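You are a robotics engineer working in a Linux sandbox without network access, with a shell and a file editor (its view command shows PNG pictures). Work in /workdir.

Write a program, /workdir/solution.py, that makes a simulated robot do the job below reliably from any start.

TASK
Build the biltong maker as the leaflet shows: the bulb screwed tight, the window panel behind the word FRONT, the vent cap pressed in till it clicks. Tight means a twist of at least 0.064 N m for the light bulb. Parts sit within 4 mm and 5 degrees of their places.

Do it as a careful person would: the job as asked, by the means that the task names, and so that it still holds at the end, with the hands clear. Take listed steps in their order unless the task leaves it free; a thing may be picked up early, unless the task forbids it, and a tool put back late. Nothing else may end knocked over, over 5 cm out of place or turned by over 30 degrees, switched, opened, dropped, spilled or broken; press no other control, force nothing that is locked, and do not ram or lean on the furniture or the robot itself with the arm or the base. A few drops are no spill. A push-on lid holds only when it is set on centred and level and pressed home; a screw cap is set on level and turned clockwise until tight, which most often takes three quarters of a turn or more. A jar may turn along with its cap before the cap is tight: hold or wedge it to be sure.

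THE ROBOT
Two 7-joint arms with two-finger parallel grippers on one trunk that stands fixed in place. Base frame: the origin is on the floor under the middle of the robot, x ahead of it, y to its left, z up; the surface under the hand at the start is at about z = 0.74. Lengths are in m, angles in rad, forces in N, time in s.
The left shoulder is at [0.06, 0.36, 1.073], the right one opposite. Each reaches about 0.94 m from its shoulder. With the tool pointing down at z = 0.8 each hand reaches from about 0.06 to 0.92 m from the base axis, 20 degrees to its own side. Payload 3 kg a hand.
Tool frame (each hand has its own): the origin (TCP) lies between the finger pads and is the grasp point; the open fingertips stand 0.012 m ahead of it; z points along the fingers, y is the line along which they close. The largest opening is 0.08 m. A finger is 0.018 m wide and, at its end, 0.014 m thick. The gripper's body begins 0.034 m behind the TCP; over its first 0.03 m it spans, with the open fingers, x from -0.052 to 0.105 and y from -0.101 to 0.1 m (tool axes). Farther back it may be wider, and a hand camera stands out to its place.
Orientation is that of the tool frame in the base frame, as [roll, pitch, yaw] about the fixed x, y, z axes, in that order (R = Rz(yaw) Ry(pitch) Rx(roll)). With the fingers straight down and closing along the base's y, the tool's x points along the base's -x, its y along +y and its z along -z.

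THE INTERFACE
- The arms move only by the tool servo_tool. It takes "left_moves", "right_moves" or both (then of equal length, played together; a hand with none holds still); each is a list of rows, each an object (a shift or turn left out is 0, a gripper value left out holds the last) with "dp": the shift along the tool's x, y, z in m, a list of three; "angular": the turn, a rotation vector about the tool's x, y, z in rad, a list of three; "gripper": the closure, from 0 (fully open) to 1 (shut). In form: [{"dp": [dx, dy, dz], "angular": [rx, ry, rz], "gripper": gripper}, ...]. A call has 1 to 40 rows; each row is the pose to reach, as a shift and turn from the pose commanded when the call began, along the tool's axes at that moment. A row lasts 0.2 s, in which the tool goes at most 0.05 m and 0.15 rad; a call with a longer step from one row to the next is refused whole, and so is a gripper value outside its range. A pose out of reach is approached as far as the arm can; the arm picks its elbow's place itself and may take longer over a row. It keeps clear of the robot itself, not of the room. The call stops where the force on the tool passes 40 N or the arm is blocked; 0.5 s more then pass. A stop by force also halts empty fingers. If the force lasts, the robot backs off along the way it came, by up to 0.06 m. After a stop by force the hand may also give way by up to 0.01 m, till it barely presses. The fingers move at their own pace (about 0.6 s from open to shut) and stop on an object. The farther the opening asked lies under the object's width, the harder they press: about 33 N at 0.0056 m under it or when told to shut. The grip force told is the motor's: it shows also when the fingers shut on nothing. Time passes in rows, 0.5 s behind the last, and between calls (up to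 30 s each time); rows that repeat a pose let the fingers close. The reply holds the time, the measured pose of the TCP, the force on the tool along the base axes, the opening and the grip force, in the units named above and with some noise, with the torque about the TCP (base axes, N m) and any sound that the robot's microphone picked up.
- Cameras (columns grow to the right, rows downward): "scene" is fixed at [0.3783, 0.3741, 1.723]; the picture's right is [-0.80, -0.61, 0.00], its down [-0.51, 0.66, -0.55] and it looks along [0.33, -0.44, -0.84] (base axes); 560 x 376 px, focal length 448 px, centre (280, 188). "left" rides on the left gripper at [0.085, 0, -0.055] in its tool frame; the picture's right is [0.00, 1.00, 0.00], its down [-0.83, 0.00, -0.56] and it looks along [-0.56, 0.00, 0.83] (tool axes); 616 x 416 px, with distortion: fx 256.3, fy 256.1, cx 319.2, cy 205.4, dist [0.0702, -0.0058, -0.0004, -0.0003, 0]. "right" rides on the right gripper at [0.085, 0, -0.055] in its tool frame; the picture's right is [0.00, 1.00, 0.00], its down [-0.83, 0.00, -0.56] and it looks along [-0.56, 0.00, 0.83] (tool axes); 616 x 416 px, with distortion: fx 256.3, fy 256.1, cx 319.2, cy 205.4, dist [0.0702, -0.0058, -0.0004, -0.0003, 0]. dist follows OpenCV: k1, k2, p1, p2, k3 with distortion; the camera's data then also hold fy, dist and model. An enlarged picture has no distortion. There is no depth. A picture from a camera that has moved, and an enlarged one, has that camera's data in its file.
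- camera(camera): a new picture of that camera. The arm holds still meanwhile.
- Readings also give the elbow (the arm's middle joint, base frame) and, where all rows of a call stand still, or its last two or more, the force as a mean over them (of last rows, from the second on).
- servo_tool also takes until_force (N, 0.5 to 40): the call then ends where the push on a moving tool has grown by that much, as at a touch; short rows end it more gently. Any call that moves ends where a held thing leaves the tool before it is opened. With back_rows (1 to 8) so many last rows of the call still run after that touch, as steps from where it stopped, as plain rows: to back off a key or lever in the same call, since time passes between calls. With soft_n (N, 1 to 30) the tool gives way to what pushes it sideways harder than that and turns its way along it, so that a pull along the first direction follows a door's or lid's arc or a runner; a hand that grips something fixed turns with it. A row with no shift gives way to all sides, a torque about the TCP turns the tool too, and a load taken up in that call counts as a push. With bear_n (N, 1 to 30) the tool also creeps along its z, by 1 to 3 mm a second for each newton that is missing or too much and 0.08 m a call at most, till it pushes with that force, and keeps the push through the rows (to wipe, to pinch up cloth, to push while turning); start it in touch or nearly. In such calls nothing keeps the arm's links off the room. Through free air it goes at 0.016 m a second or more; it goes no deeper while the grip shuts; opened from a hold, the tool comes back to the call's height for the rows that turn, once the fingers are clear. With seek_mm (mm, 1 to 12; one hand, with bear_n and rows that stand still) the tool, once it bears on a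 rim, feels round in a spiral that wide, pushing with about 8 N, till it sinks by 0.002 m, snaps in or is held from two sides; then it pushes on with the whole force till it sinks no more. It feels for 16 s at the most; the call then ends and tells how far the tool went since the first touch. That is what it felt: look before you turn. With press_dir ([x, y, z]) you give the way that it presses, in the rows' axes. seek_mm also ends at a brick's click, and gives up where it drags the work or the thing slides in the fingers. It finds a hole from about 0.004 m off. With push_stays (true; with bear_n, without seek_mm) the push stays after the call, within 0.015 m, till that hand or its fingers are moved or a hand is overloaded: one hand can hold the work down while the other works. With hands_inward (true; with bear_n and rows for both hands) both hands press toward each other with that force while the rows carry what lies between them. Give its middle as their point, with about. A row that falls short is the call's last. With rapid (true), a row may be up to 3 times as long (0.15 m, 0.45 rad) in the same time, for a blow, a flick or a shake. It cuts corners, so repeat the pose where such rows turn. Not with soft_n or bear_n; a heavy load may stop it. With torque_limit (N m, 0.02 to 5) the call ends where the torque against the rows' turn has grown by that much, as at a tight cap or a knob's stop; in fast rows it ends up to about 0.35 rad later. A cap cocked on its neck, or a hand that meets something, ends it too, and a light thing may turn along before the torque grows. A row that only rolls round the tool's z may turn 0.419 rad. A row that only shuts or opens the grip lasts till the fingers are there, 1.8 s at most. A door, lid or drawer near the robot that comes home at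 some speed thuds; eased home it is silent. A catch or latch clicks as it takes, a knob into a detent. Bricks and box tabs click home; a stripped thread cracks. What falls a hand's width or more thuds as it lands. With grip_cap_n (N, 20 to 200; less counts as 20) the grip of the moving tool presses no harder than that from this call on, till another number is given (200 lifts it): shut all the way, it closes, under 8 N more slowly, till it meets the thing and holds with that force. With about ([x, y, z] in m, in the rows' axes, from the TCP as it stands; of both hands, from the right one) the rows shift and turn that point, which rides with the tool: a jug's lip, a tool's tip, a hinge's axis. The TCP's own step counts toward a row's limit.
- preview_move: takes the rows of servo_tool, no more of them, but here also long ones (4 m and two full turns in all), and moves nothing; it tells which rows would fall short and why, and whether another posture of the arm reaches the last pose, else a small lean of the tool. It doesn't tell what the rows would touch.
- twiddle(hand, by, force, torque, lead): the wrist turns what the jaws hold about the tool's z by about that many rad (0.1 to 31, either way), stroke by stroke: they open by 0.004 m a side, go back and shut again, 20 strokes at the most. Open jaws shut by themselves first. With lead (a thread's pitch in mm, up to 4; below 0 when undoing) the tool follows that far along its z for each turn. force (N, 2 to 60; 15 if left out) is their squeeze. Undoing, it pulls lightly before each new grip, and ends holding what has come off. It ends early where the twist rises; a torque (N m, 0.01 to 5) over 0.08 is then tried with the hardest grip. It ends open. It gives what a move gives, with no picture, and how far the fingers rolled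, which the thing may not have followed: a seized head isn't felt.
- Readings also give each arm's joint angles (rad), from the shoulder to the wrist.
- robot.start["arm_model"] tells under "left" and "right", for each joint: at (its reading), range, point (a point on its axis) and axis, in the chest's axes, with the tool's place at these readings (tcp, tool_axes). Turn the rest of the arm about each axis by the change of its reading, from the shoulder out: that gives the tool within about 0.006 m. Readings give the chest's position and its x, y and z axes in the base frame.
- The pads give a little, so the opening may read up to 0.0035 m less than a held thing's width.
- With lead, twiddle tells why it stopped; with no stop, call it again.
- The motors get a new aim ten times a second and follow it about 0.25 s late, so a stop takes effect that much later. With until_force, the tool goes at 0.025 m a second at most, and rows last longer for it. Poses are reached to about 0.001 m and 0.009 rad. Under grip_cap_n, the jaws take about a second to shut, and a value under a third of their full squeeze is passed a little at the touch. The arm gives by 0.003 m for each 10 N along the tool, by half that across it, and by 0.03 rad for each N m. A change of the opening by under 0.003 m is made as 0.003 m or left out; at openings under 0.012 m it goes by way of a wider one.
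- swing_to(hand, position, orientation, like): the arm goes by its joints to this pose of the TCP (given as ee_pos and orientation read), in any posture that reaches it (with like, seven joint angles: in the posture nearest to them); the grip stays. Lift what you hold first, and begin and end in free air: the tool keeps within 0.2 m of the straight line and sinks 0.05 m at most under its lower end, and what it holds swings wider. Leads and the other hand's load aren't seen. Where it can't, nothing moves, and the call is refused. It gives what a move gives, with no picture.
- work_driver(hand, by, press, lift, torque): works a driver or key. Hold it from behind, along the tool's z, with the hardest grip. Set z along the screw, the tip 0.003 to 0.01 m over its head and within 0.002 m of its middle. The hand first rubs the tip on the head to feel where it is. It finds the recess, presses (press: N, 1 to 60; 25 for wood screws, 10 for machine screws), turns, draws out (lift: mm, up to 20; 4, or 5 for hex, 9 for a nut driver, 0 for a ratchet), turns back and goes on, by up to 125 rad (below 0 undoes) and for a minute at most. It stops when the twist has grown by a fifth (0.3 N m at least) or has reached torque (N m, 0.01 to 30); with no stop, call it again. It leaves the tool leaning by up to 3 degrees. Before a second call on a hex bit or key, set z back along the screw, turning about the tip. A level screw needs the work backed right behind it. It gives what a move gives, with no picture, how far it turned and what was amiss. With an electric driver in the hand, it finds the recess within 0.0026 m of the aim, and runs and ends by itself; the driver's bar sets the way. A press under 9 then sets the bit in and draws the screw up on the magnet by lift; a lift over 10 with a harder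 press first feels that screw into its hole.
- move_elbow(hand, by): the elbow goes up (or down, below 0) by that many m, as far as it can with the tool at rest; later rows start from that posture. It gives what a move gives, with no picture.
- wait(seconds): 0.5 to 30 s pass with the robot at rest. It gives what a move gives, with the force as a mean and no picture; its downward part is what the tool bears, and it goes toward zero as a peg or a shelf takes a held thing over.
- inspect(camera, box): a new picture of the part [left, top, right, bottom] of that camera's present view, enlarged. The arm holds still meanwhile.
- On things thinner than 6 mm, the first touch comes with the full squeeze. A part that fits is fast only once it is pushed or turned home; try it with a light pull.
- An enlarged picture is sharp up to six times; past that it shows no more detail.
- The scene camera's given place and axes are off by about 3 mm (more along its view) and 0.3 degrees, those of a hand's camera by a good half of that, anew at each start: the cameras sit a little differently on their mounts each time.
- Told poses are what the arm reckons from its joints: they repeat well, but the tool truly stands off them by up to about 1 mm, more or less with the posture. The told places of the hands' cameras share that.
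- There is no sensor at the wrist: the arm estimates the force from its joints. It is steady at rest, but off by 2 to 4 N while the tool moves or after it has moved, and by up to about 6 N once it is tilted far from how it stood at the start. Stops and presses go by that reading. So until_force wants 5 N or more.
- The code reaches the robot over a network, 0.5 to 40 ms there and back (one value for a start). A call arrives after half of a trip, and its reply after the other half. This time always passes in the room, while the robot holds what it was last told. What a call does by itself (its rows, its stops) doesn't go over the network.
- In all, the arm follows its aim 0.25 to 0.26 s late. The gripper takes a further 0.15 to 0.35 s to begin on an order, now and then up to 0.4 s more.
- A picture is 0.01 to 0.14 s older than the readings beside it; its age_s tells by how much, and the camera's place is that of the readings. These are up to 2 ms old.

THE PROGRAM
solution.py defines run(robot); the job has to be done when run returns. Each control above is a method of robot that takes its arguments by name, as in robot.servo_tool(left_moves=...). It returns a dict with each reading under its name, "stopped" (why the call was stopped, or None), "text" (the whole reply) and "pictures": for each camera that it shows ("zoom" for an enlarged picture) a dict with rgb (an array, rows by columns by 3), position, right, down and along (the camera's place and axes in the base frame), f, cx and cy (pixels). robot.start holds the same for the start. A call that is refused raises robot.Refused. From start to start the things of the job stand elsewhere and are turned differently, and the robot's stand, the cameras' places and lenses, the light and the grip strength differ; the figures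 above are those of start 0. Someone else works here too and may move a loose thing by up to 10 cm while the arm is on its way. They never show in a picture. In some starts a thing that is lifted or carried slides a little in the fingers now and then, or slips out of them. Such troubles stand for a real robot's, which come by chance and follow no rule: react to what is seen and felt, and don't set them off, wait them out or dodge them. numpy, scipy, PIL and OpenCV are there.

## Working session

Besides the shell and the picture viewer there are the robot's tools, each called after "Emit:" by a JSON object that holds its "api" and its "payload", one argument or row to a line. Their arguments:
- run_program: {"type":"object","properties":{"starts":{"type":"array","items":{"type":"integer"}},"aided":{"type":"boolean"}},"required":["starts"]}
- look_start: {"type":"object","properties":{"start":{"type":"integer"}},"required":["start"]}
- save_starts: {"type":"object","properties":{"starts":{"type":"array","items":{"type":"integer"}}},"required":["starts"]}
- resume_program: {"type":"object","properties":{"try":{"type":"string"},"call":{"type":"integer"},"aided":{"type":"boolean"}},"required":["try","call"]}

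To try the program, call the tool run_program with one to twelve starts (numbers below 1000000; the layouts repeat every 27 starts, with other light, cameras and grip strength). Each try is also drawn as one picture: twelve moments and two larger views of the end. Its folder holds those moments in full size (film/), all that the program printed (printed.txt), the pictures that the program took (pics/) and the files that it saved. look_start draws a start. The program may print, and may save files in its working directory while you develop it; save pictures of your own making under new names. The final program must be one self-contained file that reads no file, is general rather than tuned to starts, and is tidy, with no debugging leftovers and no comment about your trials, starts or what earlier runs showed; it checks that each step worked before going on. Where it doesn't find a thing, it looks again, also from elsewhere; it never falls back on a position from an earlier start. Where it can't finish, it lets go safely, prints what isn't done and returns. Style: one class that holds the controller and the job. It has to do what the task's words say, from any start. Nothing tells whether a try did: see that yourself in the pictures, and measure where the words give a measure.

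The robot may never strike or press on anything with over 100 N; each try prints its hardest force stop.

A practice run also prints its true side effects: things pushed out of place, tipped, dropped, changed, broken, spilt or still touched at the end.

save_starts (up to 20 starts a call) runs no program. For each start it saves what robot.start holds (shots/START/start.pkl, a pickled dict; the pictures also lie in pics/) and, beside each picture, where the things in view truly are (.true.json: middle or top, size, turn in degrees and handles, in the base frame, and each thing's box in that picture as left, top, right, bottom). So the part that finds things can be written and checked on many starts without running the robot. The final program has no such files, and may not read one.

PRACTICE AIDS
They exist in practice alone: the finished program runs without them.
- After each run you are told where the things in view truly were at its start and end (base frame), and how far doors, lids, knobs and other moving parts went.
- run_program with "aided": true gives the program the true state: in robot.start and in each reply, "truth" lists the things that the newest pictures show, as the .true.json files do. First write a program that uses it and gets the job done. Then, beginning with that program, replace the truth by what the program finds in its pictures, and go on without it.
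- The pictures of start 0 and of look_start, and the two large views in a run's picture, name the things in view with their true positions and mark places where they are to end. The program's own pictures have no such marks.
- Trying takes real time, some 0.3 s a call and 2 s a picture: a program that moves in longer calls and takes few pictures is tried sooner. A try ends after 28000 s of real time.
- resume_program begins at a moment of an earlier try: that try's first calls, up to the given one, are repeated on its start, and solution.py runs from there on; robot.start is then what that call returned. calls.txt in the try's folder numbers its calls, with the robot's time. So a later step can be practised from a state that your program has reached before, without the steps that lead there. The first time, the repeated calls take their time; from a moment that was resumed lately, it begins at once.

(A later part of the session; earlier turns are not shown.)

```bash
cd /workdir && ls && cat build.sh && wc -l src/* dbg.py off.py viz.py && cat src/00_head.py src/10_shapes.py
```

```text
__pycache__
build.sh
dbg.py
devlib.py
e1.py
e2.py
e3.py
e4.py
e5.py
e6.py
geo.py
lib.py
mk.sh
off.py
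pics
runs
sheet.py
shots
solution.py
src
start0
viz.py
w
#!/bin/bash
# ./build.sh [experiment.py]  -> solution.py ; also lib.py (without run) for offline tests
cd /workdir
cat $(ls src/[0-8]*.py) > lib.py
if [ -n "$1" ]; then cat lib.py dbg.py "$1" > solution.py; else cat lib.py src/90_run.py > solution.py; fi
python3 -m py_compile solution.py
  139 src/00_head.py
  169 src/10_shapes.py
  109 src/15_arm.py
  259 src/20_vision.py
  140 src/30_motion.py
  179 src/40_look.py
    1 src/90_run.py
   68 dbg.py
   27 off.py
   52 viz.py
 1143 total
"""Builds the biltong maker: bulb, drip pan, four panels, three rods, lid and vent cap.

Parts are found by matching their shapes to pictures from the hand cameras. While one hand
holds a part over its place, the other looks at both, and the offset seen is taken out.
Lengths are in metres and angles in degrees unless a name says otherwise.
"""
from itertools import product
from types import SimpleNamespace

import cv2
import numpy as np
from scipy.spatial.transform import Rotation

HANDS = ("left", "right")
OTHER = {"left": "right", "right": "left"}
SIDE = {"left": 1, "right": -1}

# The robot.
UPPER_ARM, FOREARM, WRIST_OFFSET, WRIST_TO_TCP = 0.3266, 0.3928, 0.088, 0.207
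FOREARM_BEND = np.arctan2(0.0825, 0.384)
ROLL_INWARD, ROLL_OUTWARD = 209.0, 119.0
OPEN = 0.08
DOWN = np.diag([-1.0, 1.0, -1.0, 1.0])
CAMERA = np.array([[0, -0.8285, -0.56, 0.085], [1, 0, 0, 0], [0, -0.56, 0.8285, -0.055], [0, 0, 0, 1]])
MOUNT_ERROR = np.r_[0.0015, 0.0015, 0.0025, np.radians([0.2, 0.2, 0.2])]
VIEW_ERROR = np.r_[0.0006, 0.0006, 0.0006, np.radians([0.06, 0.06, 0.06])]
PARK = {"left": (0.52, 0.33, 1.22), "right": (0.52, -0.45, 1.2)}
NEAREST = 0.45
WORKSPACE = ((0.42, 1.0), (-0.7, 0.5))
FORBIDDEN = 100.0

# How far a pose may be off, as a shift and a turn, and the least quality of a fit that counts.
ROUGHLY = (0.005, 0.005, 0.0007, 0.05, 0.05, 2.0)
NEARLY = (0.002, 0.002, 0.0007, 0.05, 0.05, 0.7)
STANDING = (0.003, 0.001, 0.0007, 1.5, 0.1, 0.2)
HELD = (0.003, 0.0012, 0.003, 0.5, 2.0, 0.7)
FOUND = 0.25

# The kit.
TABLE = 0.74
BASE_TOP, GROOVE_FLOOR, UPRIGHT_TOP, PEG_TOP, SOCKET_TOP = 0.036, 0.008, 0.118, 0.128, 0.058
GROOVE_X, GROOVE_Y = 0.06775, 0.10775
PANEL_HEIGHT, PANEL_HALF, WIDE_HALF, GAUZE_HALF = 0.235, 0.0045, 0.1115, 0.062
LEDGE_OUT, NOTCH_FLOOR, TOOTH_TOP, NOTCH_PITCH = 0.0155, 0.213, 0.223, 0.035
SLOT_PITCH = 0.052
ROD_RADIUS, ROD_HALF, ROD_ON_REST = 0.006, 0.1015, 0.02
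LID_RIM, LID_TOP, COLLAR_TOP, COLLAR_RADIUS = 0.009, 0.018, 0.036, 0.027
CAP_SPIGOT, CAP_TOP, CAP_RADIUS = 0.010, 0.024, 0.026
BULB_CENTRE, BULB_RADIUS = 0.0495, 0.0225
PAN_TOP = 0.018
BOX_TOP = GROOVE_FLOOR + PANEL_HEIGHT


def shift(x=0.0, y=0.0, z=0.0):
    pose = np.eye(4)
    pose[:3, 3] = x, y, z
    return pose


def turn(axis, degrees):
    pose = np.eye(4)
    pose[:3, :3] = Rotation.from_euler(axis, degrees, degrees=True).as_matrix()
    return pose


def about(point, motion):
    """The motion, made about the given point instead of the origin."""
    return shift(*point) @ motion @ shift(*-np.asarray(point))


def twist(vector):
    """The pose of six numbers: a shift and a rotation vector in radians."""
    pose = shift(*vector[:3])
    pose[:3, :3] = Rotation.from_rotvec(vector[3:]).as_matrix()
    return pose


def untwist(pose):
    return np.r_[pose[:3, 3], Rotation.from_matrix(pose[:3, :3]).as_rotvec()]


def inverse(pose):
    return np.linalg.inv(pose)


def apply(pose, points):
    return np.asarray(points, float) @ pose[:3, :3].T + pose[:3, 3]


def unit(vectors):
    return vectors / np.maximum(np.linalg.norm(vectors, axis=-1, keepdims=True), 1e-12)


def dot(a, b):
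    return np.sum(a * b, axis=-1)


def wrap(degrees, period=360.0):
    return (degrees + period / 2) % period - period / 2


def heading(pose):
    return np.degrees(np.arctan2(pose[1, 0], pose[0, 0]))


def tool(position, yaw=0.0, tilt=0.0, roll=0.0):
    """A tool pose: fingers down, then tilted toward the heading yaw, the camera trailing."""
    return shift(*position) @ turn("z", yaw) @ turn("x", roll) @ turn("y", -tilt) @ DOWN


def box(x, y, z):
    """A box as its lowest and highest corner; a single number stands for a range about zero."""
    return np.array([(-a, a) if np.isscalar(a) else sorted(a) for a in (x, y, z)], float).T


def box_edges(corners):
    low, high = corners
    edges = []
    for axis in range(3):
        for pick in product((low, high), repeat=2):
            ends = np.array([low, high])
            for other, corner in zip(((axis + 1) % 3, (axis + 2) % 3), pick):
                ends[:, other] = corner[other]
            if high[axis] > low[axis] and not any(np.array_equal(ends, e) for e in edges):
                edges.append(ends)
    return edges


def box_skin(corners, step):
    """Points on the surface of a box, about step apart."""
    axes = [np.linspace(a, b, int(np.ceil((b - a) / step)) + 1) for a, b in corners.T]
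    grid = np.stack(np.meshgrid(*axes), -1).reshape(-1, 3)
    return grid[((grid == corners[0]) | (grid == corners[1])).any(1)]


def disc_boxes(radius, z):
    """Boxes that fill most of an upright cylinder."""
    return [box(radius * np.cos(a), radius * np.sin(a), z) for a in np.radians([20, 45, 70])]



def outline(x, y, z):
    return box_edges(box(x, y, (z, z)))


def circle(radius, z, count=24):
    angles = np.linspace(0, 2 * np.pi, count, endpoint=False)
    return np.c_[radius * np.cos(angles), radius * np.sin(angles), np.full(count, z)]


def ring(radius, z, count=24):
    """A circle as tangents, each touching it in its middle."""
    corners = circle(radius / np.cos(np.pi / count), z, count)
    return list(np.stack([corners, np.roll(corners, 1, 0)], 1))


def dots(x, y, z, step=0.025):
    """Points that cover a level rectangle or line."""
    return box_skin(box(x, y, (z, z)), step)


def border(x, y, z, step=0.025):
    return np.unique(np.vstack([box_skin(edge, step) for edge in outline(x, y, z)]), axis=0)


def pieces(edges, longest=0.022):
    """The edges, cut into short pieces."""
    cut = []
    for start, end in edges:
        stops = np.linspace(start, end, int(np.ceil(np.linalg.norm(end - start) / longest)) + 1)
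        cut += zip(stops[:-1], stops[1:])
    return np.array(cut).reshape(-1, 2, 3)


def shape(boxes, edges=(), marks=(), tubes=(), balls=(), period=180):
    """What is known of a kind of thing, about the middle of its foot.

    boxes fill it; edges, tubes (two ends and a radius) and balls give the lines that a picture
    of it shows; marks are sets of points with the colour that they show from above; period is
    the turn about the vertical after which it looks the same.
    """
    skin = np.vstack([box_skin(corners, 0.03) for corners in boxes])
    return SimpleNamespace(boxes=np.array(boxes), skin=skin, pieces=pieces(edges), marks=marks,
                           tubes=tubes, balls=balls, period=period)


def base_shape():
    body, gap = box(0.085, 0.125, (0, BASE_TOP)), (GROOVE_FLOOR, BASE_TOP)
    boxes = [box(0.085, 0.125, (0, GROOVE_FLOOR)), box(0.0625, 0.1025, gap),
             *disc_boxes(0.016, (BASE_TOP, SOCKET_TOP))]
    edges = (box_edges(body) + outline(0.073, 0.113, BASE_TOP) + outline(0.0625, 0.1025, BASE_TOP)
             + ring(0.0155, SOCKET_TOP, 12))
    for side in (1, -1):
        across = (side * 0.0603, side * 0.0721)
        upright = box(0.059, across, (BASE_TOP, UPRIGHT_TOP))
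        boxes += [upright, box((side * 0.073, side * 0.085), 0.125, gap),
                  box(0.073, (side * 0.113, side * 0.125), gap)]
        boxes += [box((end * 0.052, end * 0.059), across, (UPRIGHT_TOP, PEG_TOP))
                  for end in (1, -1)]
        edges += box_edges(upright)
    marks = [("wood", border(0.079, 0.119, BASE_TOP)), ("dark", border(GROOVE_X, GROOVE_Y, 0.034)),
             ("white", circle(0.012, SOCKET_TOP, 8)), ("wood", circle(0.035, BASE_TOP, 8)),
             ("table", border(0.1, 0.14, 0))]
    return shape(boxes, edges, marks)


def wide_shape(window):
    body = box(WIDE_HALF, PANEL_HALF, (0, PANEL_HEIGHT))
    return shape([body], box_edges(body))


def gauze_shape():
    body = box(GAUZE_HALF, PANEL_HALF, (0, PANEL_HEIGHT))
    ledge = box(0.052, (PANEL_HALF, LEDGE_OUT), (0.203, NOTCH_FLOOR))
    teeth = [box((side * near, side * far), (PANEL_HALF, LEDGE_OUT), (NOTCH_FLOOR, TOOTH_TOP))
             for side in (1, -1) for near, far in ((0.007, 0.028), (0.042, 0.052))]
    edges = box_edges(body) + [e for e in box_edges(ledge) if e[0, 2] < NOTCH_FLOOR]
    edges += [e for tooth in teeth for e in box_edges(tooth) if e[1, 2] > NOTCH_FLOOR]
    return shape([body, ledge, *teeth], edges, period=360)


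def holder_shape():
    slots = SLOT_PITCH * (np.arange(4) - 1.5)
    walls = np.r_[-0.1, np.c_[slots - 0.00525, slots + 0.00525].ravel(), 0.1].reshape(-1, 2)
    boxes = [box(0.113, wall, (0, BASE_TOP)) for wall in walls]
    boxes += [box((end * 0.113, end * 0.123), 0.1, (0, BASE_TOP)) for end in (1, -1)]
    edges = box_edges(box(0.123, 0.1, (0, BASE_TOP)))
    for slot in slots:
        edges += outline(0.113, (slot - 0.00525, slot + 0.00525), BASE_TOP)
    tops = np.vstack([dots(0.05, (slot, slot), BOX_TOP) for slot in slots])
    marks = [("solid", border(0.113, 0.09, BASE_TOP)), ("solid", tops),
             ("table", border(0.138, 0.115, 0))]
    return shape(boxes, edges, marks)


def lid_shape():
    body = box(0.085, 0.125, (0, LID_TOP))
    edges = (box_edges(body) + ring(COLLAR_RADIUS - 0.0005, COLLAR_TOP, 16)
             + ring(0.0234, COLLAR_TOP, 16))
    marks = [("wood", border(0.075, 0.115, LID_TOP)), ("wood", border(0.045, 0.06, LID_TOP)),
             ("plain", circle(0.025, COLLAR_TOP, 12)), ("table", border(0.097, 0.137, 0))]
    return shape([body, *disc_boxes(COLLAR_RADIUS, (LID_TOP, COLLAR_TOP))], edges, marks)


def pan_shape():
    edges = [edge * np.where(edge[0] != edge[1], 0.88, 1) for edge in outline(0.05, 0.1, PAN_TOP)]
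    marks = [("plain", dots(0.03, 0.08, 0.01)), ("plain", border(0.043, 0.092, PAN_TOP)),
             ("table", border(0.06, 0.11, 0.01))]
    return shape([box(0.05, 0.1, (0, PAN_TOP))], edges, marks)


def bulb_shape():
    boxes = [*disc_boxes(0.016, (0.034, 0.065)), box(0.005, 0.005, (0, 0.034))]
    marks = [("white", circle(0.008, BULB_CENTRE, 4)), ("white", circle(0.017, BULB_CENTRE, 8)),
             ("tinted", circle(0.032, BULB_CENTRE, 12))]
    return shape(boxes, marks=marks, balls=[((0, 0, BULB_CENTRE), BULB_RADIUS)],
                 tubes=[((0, 0, 0.002), (0, 0, 0.018), 0.007)], period=0)


def cap_shape():
    boxes = [*disc_boxes(CAP_RADIUS, (CAP_SPIGOT, CAP_TOP)), *disc_boxes(0.021, (0, CAP_SPIGOT))]
    edges = ring(CAP_RADIUS - 0.0005, CAP_TOP - 0.0005, 20) + ring(CAP_RADIUS, CAP_SPIGOT, 20)
    marks = [("grey", circle(0.01, CAP_TOP, 4)), ("grey", circle(0.021, CAP_TOP, 10)),
             ("tinted", circle(0.035, CAP_SPIGOT, 12))]
    return shape(boxes, edges, marks, period=0,
                 tubes=[((0, 0, CAP_SPIGOT), (0, 0, CAP_TOP - 0.002), CAP_RADIUS)])


def rod_shape():
    """Unlike the other shapes, a rod is given about its centre."""
    ends = [np.array([(-0.004, end, 0), (0.004, end, 0)]) for end in (ROD_HALF, -ROD_HALF)]
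    beside = np.array([(x, y, 0) for x in (-0.014, 0.014) for y in (-0.094, -0.086, 0.086, 0.094)])
    tips = np.array([(0, y, 0) for y in (-0.096, -0.086, 0.086, 0.096)])
    marks = [("wood", dots((0, 0), 0.08, 0, 0.015)), ("wood", tips), ("table", beside),
             ("table", np.array([(0, 0.11, 0), (0, -0.11, 0)]))]
    return shape([box(0.0042, ROD_HALF, 0.0042)], ends, marks,
                 tubes=[((0, -ROD_HALF, 0), (0, ROD_HALF, 0), ROD_RADIUS)])


def rest_shape():
    boxes = [box(0.048, 0.076, (0, 0.008))]
    boxes += [box(0.048, (side * 0.056, side * 0.076), (0, 0.015)) for side in (1, -1)]
    marks = [("wood", dots(0.04, 0.068, 0.008, 0.018)), ("table", border(0.06, 0.088, 0))]
    return shape(boxes, outline(0.048, 0.076, 0), marks)


def hand_boxes(width):
    """The hand in its tool frame, with the fingers this far apart: five boxes, then the fingers'."""
    boxes = [box(0.018, 0.102, (-0.105, -0.034)), box((-0.052, -0.03), 0.016, (-0.081, -0.045)),
             box((0.076, 0.108), 0.013, (-0.082, -0.05)), box((0.03, 0.076), 0.005, (-0.098, -0.068)),
             box(0.04, 0.04, (-0.2, -0.105))]
    for side in (1, -1):
        inner = side * width / 2
        boxes += [box(0.009, (inner, inner + side * 0.014), (-0.006, 0.012)),
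                  box(0.0095, (inner + side * 0.01, inner + side * 0.02), (-0.016, -0.006)),
                  box(0.0105, (inner + side * 0.014, inner + side * 0.025), (-0.034, -0.016))]
    return np.array(boxes)


SHAPES = {
    "base": base_shape(), "holder": holder_shape(), "lid": lid_shape(), "pan": pan_shape(),
    "bulb": bulb_shape(), "cap": cap_shape(), "rod": rod_shape(), "rest": rest_shape(),
    "back": wide_shape(False), "window": wide_shape(True), "gauze": gauze_shape(),
}


def thing(kind, pose):
    return SimpleNamespace(kind=kind, shape=SHAPES[kind], pose=pose, pivot=np.eye(4), quality=0.0)
```

```bash
cd /workdir && cat src/15_arm.py src/20_vision.py
```

```text
def tool_angles(hand, pose):
    """A tool pose as position, yaw, roll and tilt, the yaw wound as this hand's wrist allows."""
    yaw, roll, pitch = Rotation.from_matrix((pose @ DOWN)[:3, :3]).as_euler("ZXY", degrees=True)
    middle = -60 * SIDE[hand]
    return np.r_[pose[:3, 3], middle + wrap(yaw - middle), roll, -pitch]


def tool_poses(values):
    poses = np.tile(np.eye(4), (len(values), 1, 1))
    poses[:, :3, :3] = Rotation.from_euler("ZXY", values[:, 3:] * (1, 1, -1), degrees=True).as_matrix()
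    poses[:, :3, 3] = values[:, :3]
    return poses @ DOWN


def leg_length(start, end):
    """The length of a leg between two sets of tool angles, a turn of 2 degrees counting as 1 cm."""
    return max(np.linalg.norm(end[:3] - start[:3]), np.abs(end[3:] - start[3:]).sum() / 200)


def path_through(stops, step, ease=False):
    """Tool poses along straight legs, a step apart at most; with ease, each leg starts and ends slowly."""
    values = []
    for start, end in zip(stops[:-1], stops[1:]):
        steps = leg_length(start, end) / step
        share = np.linspace(0, 1, int(np.ceil(steps)) + 1)[1:]
        if ease:
            speed = np.minimum(1, np.arange(1, np.ceil(steps) + 3) / 3)
            speed = np.minimum(speed, speed[::-1])
            share = np.cumsum(speed) / speed.sum()
        values += list(start + share[:, None] * (end - start))
    return tool_poses(np.array(values or stops[-1:]))


def angle_between(a, b):
    return np.degrees(np.arccos(np.clip(dot(a, b), -1, 1)))


def frames(origins, x_axes, z_axes):
    poses = np.tile(np.eye(4), (len(origins), 1, 1))
    x_axes = unit(x_axes - dot(x_axes, z_axes)[:, None] * z_axes)
    poses[:, :3] = np.stack([x_axes, np.cross(z_axes, x_axes), z_axes, origins], -1)
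    return poses


def arm_links(hand, shoulder, poses):
    """For each tool pose, with the elbow up: the arm's reach to spare, and where its links are.

    The room left in the wrist joints counts as reach too, at two millimetres a degree.
    """
    pointing = poses[:, :3, 2]
    knuckle = poses[:, :3, 3] - WRIST_TO_TCP * pointing
    forearm = unit(knuckle - shoulder)
    for _ in range(3):
        outward = unit(forearm - dot(forearm, pointing)[:, None] * pointing)
        wrist = knuckle - WRIST_OFFSET * outward
        span = np.linalg.norm(wrist - shoulder, axis=1)
        along = unit(wrist - shoulder)
        up = unit((0, 0, 1) - along[:, 2:] * along)
        lift = np.arccos(np.clip((UPPER_ARM ** 2 + span ** 2 - FOREARM ** 2) / (2 * UPPER_ARM * span), -1, 1))
        elbow = shoulder + UPPER_ARM * (np.cos(lift)[:, None] * along + np.sin(lift)[:, None] * up)
        slope = FOREARM_BEND - np.arcsin(UPPER_ARM * np.sin(lift) / FOREARM)
        forearm = np.cos(slope)[:, None] * along + np.sin(slope)[:, None] * up
    bend = angle_between(forearm, pointing)
    swivel = angle_between(np.cross(outward, pointing), np.cross(up, along))
    roll = np.degrees(np.arctan2(dot(outward, poses[:, :3, 1]), -dot(outward, poses[:, :3, 0])))
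    roll = wrap(roll * SIDE[hand] - (ROLL_INWARD - ROLL_OUTWARD) / 2)
    room = np.minimum.reduce([bend - 5, 170 - bend, 110 - swivel,
                              (ROLL_INWARD + ROLL_OUTWARD) / 2 - 8 - np.abs(roll)])
    spare = np.minimum.reduce([UPPER_ARM + FOREARM - span, span - 0.28, room / 500])
    links = [(frames(knuckle, outward, pointing), box((-0.15, 0.05), 0.07, (-0.085, 0.055))),
             (frames(wrist, up, unit(wrist - elbow)), box(0.06, 0.09, (-FOREARM - 0.06, 0)))]
    return spare, links


def separation(poses, boxes, item):
    """How far boxes, carried by each of the poses, keep from a thing; negative when they overlap."""
    relative = inverse(item.pose) @ poses
    own = relative[:, :3, :3].transpose(0, 2, 1)
    fixed = np.broadcast_to(np.eye(3), own.shape)
    crossed = np.cross(own[:, :, None], fixed[:, None]).reshape(-1, 9, 3)
    crossed[np.linalg.norm(crossed, axis=-1) < 1e-4] = (0, 0, 1)
    axes = np.concatenate([fixed, own, unit(crossed)], 1).transpose(0, 2, 1)
    turned = own @ axes
    theirs = item.shape.boxes
    apart = ((boxes.mean(1) @ turned + relative[:, None, :3, 3] @ axes)[:, :, None]
             - (theirs.mean(1) @ axes)[:, None])
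    sizes = ((np.ptp(boxes, axis=1) @ np.abs(turned))[:, :, None]
             + (np.ptp(theirs, axis=1) @ np.abs(axes))[:, None]) / 2
    return (np.abs(apart) - sizes).max(-1).min((1, 2))


def clearance(poses, boxes, things):
    """How far boxes, carried by each of the poses, keep from all the things, up to 5 cm."""
    gaps = np.full(len(poses), 0.05)
    corners = boxes.reshape(-1, 3)
    middles = poses[:, :3] @ np.r_[(corners.min(0) + corners.max(0)) / 2, 1]
    for item in things:
        local, theirs = apply(inverse(item.pose), middles), item.shape.boxes.reshape(-1, 3)
        away = np.linalg.norm(local - np.clip(local, theirs.min(0), theirs.max(0)), axis=1)
        near = away < np.linalg.norm(np.ptp(corners, axis=0)) / 2 + 0.05
        if near.any():
            gaps[near] = np.minimum(gaps[near], separation(poses[near], boxes, item))
    return gaps


def obstacle(pose, *boxes):
    return SimpleNamespace(kind="obstacle", pose=pose, shape=SimpleNamespace(boxes=np.array(boxes)))


def make_view(picture, hand, tool_pose, hands):
    """A picture with its camera's told place on the hand and the hands that may hide things."""
    camera = np.eye(4)
    camera[:3] = np.array([picture[key] for key in ("right", "down", "along", "position")]).T
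    colour = np.log(cv2.GaussianBlur(picture["rgb"].astype(np.float32), (0, 0), 0.6) + 8)
    return SimpleNamespace(colour=colour, focal=picture["f"], hand=hand, hands=hands,
                           centre=np.array([picture["cx"], picture["cy"]]) - 0.5,
                           tool=tool_pose, lens=inverse(tool_pose) @ camera, camera=camera)


def project(view, points):
    local = apply(inverse(view.camera), points)
    return local[..., :2] / np.maximum(local[..., 2:], 1e-3) * view.focal + view.centre


def in_picture(view, pixels):
    return ((pixels > 2) & (pixels < np.array(view.colour.shape[1::-1]) - 3)).all(-1)


def sample(image, pixels):
    flat = pixels.reshape(-1, pixels.shape[-2], 2).astype(np.float32)
    values = cv2.remap(image, flat, None, cv2.INTER_LINEAR, borderMode=cv2.BORDER_REPLICATE)
    return values.reshape(pixels.shape[:-1] + image.shape[2:])


def hidden(eye, points, things, skin=0.0007):
    """Which of the points the things hide from the eye."""
    blocked = np.zeros(points.shape[:-1], bool)
    for item in things:
        into = inverse(item.pose)
        start = apply(into, eye)
        rays = apply(into, points) - start
        rays[np.abs(rays) < 1e-9] = 1e-9
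        for low, high in item.shape.boxes:
            if ((low < start) & (start < high)).all():
                continue
            first, second = (low + skin - start) / rays, (high - skin - start) / rays
            enter, leave = np.minimum(first, second).max(-1), np.maximum(first, second).min(-1)
            blocked |= (enter < leave) & (enter > 0) & (enter < 1)
    return blocked


def colour_map(view, name):
    """How surely each pixel shows the named colour, from 0 to 1."""
    red, green, blue = np.moveaxis(view.colour, -1, 0)
    warm, light = red - blue, view.colour.mean(-1)

    def above(value, level, width):
        return np.clip((value - level) / width + 0.5, 0, 1)

    leaf = above(green - (red + blue) / 2, 0.12, 0.06) * (1 - above(warm, 0.15, 0.1))
    wood, table = above(warm, 0.22, 0.12), above(-warm, 0.2, 0.1) * (1 - leaf)
    plain = np.clip(1 - wood - table - leaf, 0, 1)
    level = np.median(light[table > 0.5]) if (table > 0.5).any() else np.median(light)
    white = plain * above(light, min(level + 0.25, 5.4), 0.2)
    return {"wood": wood, "table": table, "green": leaf, "plain": plain, "white": white,
            "grey": plain - white, "tinted": 1 - plain, "solid": 1 - table,
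            "dark": above(level - light, 0.45, 0.4) * (1 - table)}[name].astype(np.float32)


def plan_view(views, name, height, grid):
    """The named colour as the views show it at this height, and where they show it at all."""
    points = np.dstack([grid, np.full(grid.shape[:2], height)])
    total, weight = np.zeros((2,) + grid.shape[:2], np.float32)
    for view in views:
        eye, pixels = view.camera[:3, 3], project(view, points)
        if not hasattr(view, "free"):
            view.free = free_pixels(view)
        steep = unit(eye - points)[..., 2] ** 6
        seen = steep * in_picture(view, pixels) * sample(view.free, pixels)
        total += seen * sample(colour_map(view, name), pixels)
        weight += seen
    return (total + 0.003) / (weight + 0.01)


def free_pixels(view):
    """A mask of the pixels that no hand covers."""
    mask = np.ones(view.colour.shape[:2], np.float32)
    for hand in view.hands:
        for corners in hand.shape.boxes:
            points = apply(hand.pose, box_skin(corners, 0.03))
            points = points[apply(inverse(view.camera), points)[:, 2] > 0.03]
            if len(points):
                hull = cv2.convexHull(project(view, points).astype(np.int32))
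                cv2.fillConvexPoly(mask, hull, 0.0)
    return mask


def scan(views, kind, height, region, count=1, step=0.003):
    """The likeliest places of a kind of thing standing at this height, with their scores."""
    form = SHAPES[kind]
    pad = int(0.19 / step)
    xs, ys = (np.arange(low - pad * step, high + pad * step, step) for low, high in region)
    grid = np.dstack(np.meshgrid(xs, ys, indexing="ij"))
    maps = [plan_view(views, name, height + points[0, 2], grid) for name, points in form.marks]
    rows, columns = len(xs) - 2 * pad, len(ys) - 2 * pad
    yaws = np.arange(-90, 90, 3.0) if form.period else [0.0]
    best, best_yaw = np.zeros((2, rows, columns), np.float32)
    for yaw in yaws:
        score = np.ones((rows, columns), np.float32)
        for colours, (_, points) in zip(maps, form.marks):
            cells = np.round(apply(turn("z", yaw), points)[:, :2] / step).astype(int) + pad
            score *= 0.1 + 0.9 * sum(colours[i:i + rows, j:j + columns] for i, j in cells) / len(cells)
        best_yaw[score > best] = yaw
        best = np.maximum(best, score)
    found = []
    for _ in range(count):
        i, j = np.unravel_index(best.argmax(), best.shape)
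        pose = shift(xs[i + pad], ys[j + pad], height) @ turn("z", best_yaw[i, j])
        found.append((float(best[i, j]) ** (1 / len(maps)), pose))
        cv2.circle(best, (int(j), int(i)), int(0.012 / step), 0.0, -1)
    return found


def lines_of(item, eye):
    """The pieces of line that a thing shows to an eye, in the thing's frame."""
    eye = apply(inverse(item.pose), eye)
    lines = [item.shape.pieces]
    for start, end, radius in item.shape.tubes:
        ends = np.array([start, end], float)
        side = unit(np.cross(ends[1] - ends[0], eye - ends[0])) * radius
        lines.append(pieces([ends + side, ends - side]))
    for centre, radius in item.shape.balls:
        sight = eye - centre
        share = radius / np.linalg.norm(sight)
        across = unit(np.cross(sight, (0.3, 0.1, 1)))
        axes = np.array([across, np.cross(unit(sight), across), unit(sight)])
        rim = np.array(ring(radius * np.sqrt(1 - share ** 2), radius * share)) @ axes
        lines.append(rim[rim.mean(1)[:, 2] > -0.5 * radius] + centre)
    return np.concatenate(lines)


def lever(frame, points, gradients):
    """How values with these gradients at these points change with a twist in this frame."""
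    local = gradients @ frame[:3, :3]
    return np.c_[local, np.cross(apply(inverse(frame), points), local)]


def trace(view, item, others, reach, peaks=6):
    """Looks for edges in a picture, up to reach to both sides of each visible line of a thing."""
    eye = view.camera[:3, 3]
    lines = apply(item.pose, lines_of(item, eye))
    ends = project(view, lines)
    length = np.linalg.norm(ends[:, 1] - ends[:, 0], axis=1)
    depth = apply(inverse(view.camera), lines.mean(1))[:, 2]
    keep = in_picture(view, ends).all(1) & (length > 1.5) & (depth > 0.03)
    tested = lines[:, :1] + np.array([0.1, 0.5, 0.9])[:, None] * (lines[:, 1:] - lines[:, :1])
    keep[keep] = ~hidden(eye, tested[keep], [item, *others, *view.hands]).any(1)
    if keep.sum() < 3:
        return None
    lines, ends, length, depth = lines[keep], ends[keep], length[keep], depth[keep]
    along, pixel = ends[:, 1] - ends[:, 0], depth / view.focal
    normal = unit(along[:, ::-1] * (1, -1))
    half = int(np.clip(reach / np.median(pixel), 4, 90))
    spots = ends[:, :1] + np.linspace(0.1, 0.9, 8)[:, None] * along[:, None]
    steps = np.arange(-half - 2, half + 3)
    profile = sample(view.colour, spots[:, :, None] + steps[:, None] * normal[:, None, None]).mean(1)
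    slope = np.linalg.norm(profile[:, 2:] - profile[:, :-2], axis=-1)
    before, at, after = slope[:, :-2], slope[:, 1:-1], slope[:, 2:]
    crest = np.where((at >= before) & (at > after) & (at > 0.025), at, 0)
    place = steps[2:-2] + (before - after) / np.minimum(2 * (before - 2 * at + after), -1e-6)
    order = np.argsort(-crest, axis=1)[:, :peaks]
    crest, place = (np.take_along_axis(values, order, 1) for values in (crest, place))
    middle = lines.mean(1)
    sideways = np.c_[normal, -dot(normal, project(view, middle) - view.centre) / view.focal]
    return SimpleNamespace(view=view, item=item, points=middle, pixel=pixel,
                           gradients=sideways @ view.camera[:3, :3].T,
                           weight=np.clip(length / 12, 0.3, 1), strength=crest / (crest + 0.12),
                           offsets=np.where(crest > 0, place, 0) * pixel[:, None])


def settle(traces, rows, sigmas, spent, starts, scales):
    """From each start, the steps that bring the lines onto nearby edges; the best one is given.

    rows tell how each line moves with the unknowns, sigmas how far these may be off, and spent
    how far they have gone already.
    """
    offsets, strength, pixel, weight = (np.concatenate([getattr(t, key) for t in traces])
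                                        for key in ("offsets", "strength", "pixel", "weight"))
    noise = np.hypot(0.0005, 0.5 * pixel)
    steps = starts
    for scale in scales:
        width = np.hypot(scale, 0.7 * pixel)[:, None]
        gaps = offsets - (steps @ rows.T)[..., None]
        pull = strength / (1 + (gaps / width) ** 2) ** 2
        pick = pull.argmax(-1)
        aims = offsets[np.arange(len(offsets)), pick]
        match = pull.max(-1) * weight
        weighted = rows.T * (match / np.hypot(noise, scale / 2) ** 2)[:, None]
        normal = weighted @ rows + np.diag(sigmas ** -2.0)
        right = dot(weighted, aims[:, None]) - spent / sigmas ** 2
        steps = np.linalg.solve(normal, right[..., None])[..., 0]
    score = match.sum(1) - 0.15 * (((steps + spent) / sigmas) ** 2).sum(1)
    best = score.argmax()
    return steps[best], match[best], weight, normal[best]


def fit(views, loose, fixed, mounts, calibrate=False):
    """Moves the loose things till their lines lie on the edges in the views.

    loose holds pairs of a thing and how far its pose may be off, as a shift and a turn in its
    pivot's frame. Each view's camera gives a little too; with calibrate, so do the camera mounts.
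    Each loose thing gets a quality, from 0 to 1, and the spread left in its pose.
    """
    items = [item for item, _ in loose]
    sigmas = [np.r_[sigma[:3], np.radians(sigma[3:])] + 1e-5 for _, sigma in loose]
    sigmas += [VIEW_ERROR] * len(views) + [MOUNT_ERROR * (1 if calibrate else 1e-3)] * len(HANDS)
    sigmas = np.array(sigmas)
    spent = np.zeros_like(sigmas)
    priors, told = [item.pose for item in items], dict(mounts)
    random = np.random.default_rng(0)

    def place_all():
        for item, prior, step in zip(items, priors, spent):
            item.pose = prior @ item.pivot @ twist(step) @ inverse(item.pivot)
        for hand, step in zip(HANDS, spent[-len(HANDS):]):
            mounts[hand] = told[hand] @ CAMERA @ twist(step) @ inverse(CAMERA)
        for view, step in zip(views, spent[len(items):]):
            view.camera = view.tool @ mounts[view.hand] @ view.lens @ twist(step)

    def improve(chosen, reach, starts, scales):
        place_all()
        traces, rows = [], []
        for (v, view), i in product(enumerate(views), chosen):
            found = trace(view, items[i], [o for o in (*items, *fixed) if o is not items[i]], reach)
            if found:
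                block = np.zeros((len(found.points),) + sigmas.shape)
                joints = {i: (1, items[i].pose @ items[i].pivot), len(items) + v: (-1, view.camera),
                          HANDS.index(view.hand) - len(HANDS): (-1, view.tool @ CAMERA)}
                for index, (sign, frame) in joints.items():
                    block[:, index] = sign * lever(frame, found.points, found.gradients)
                traces.append(found)
                rows.append(block.reshape(len(block), -1))
        if not traces:
            return
        step, match, weight, normal = settle(traces, np.vstack(rows), sigmas.ravel(), spent.ravel(),
                                             starts.reshape(len(starts), -1), scales)
        moved = [*chosen, *range(len(items), len(spent))]
        spent[moved] += step.reshape(spent.shape)[moved]
        owners = np.concatenate([[id(t.item)] * len(t.points) for t in traces])
        spread = np.sqrt(np.diag(np.linalg.inv(normal))).reshape(spent.shape)
        for i in chosen:
            own = owners == id(items[i])
            items[i].quality = match[own].sum() / (weight[own].sum() + 2)
            items[i].spread = spread[i]

    for i, item in enumerate(items):
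        item.quality, item.spread = 0.0, sigmas[i]
        size = np.linalg.norm(item.shape.skin - item.pivot[:3, 3], axis=1).max()
        play = sigmas[i, :3].max() + size * sigmas[i, 3:].max()
        starts = np.zeros((80,) + sigmas.shape)
        starts[1:, i] = random.normal(size=(79, 6)) * sigmas[i]
        first = np.clip(play / 4, 0.001, 0.004)
        improve([i], 2 * play + 0.004, starts, np.geomspace(first, 0.0007, 7))
    for scale in (0.001, 0.0006):
        improve(range(len(items)), 0.004, np.zeros((1,) + sigmas.shape), [scale, 0.0005, 0.0004])
    place_all()
```

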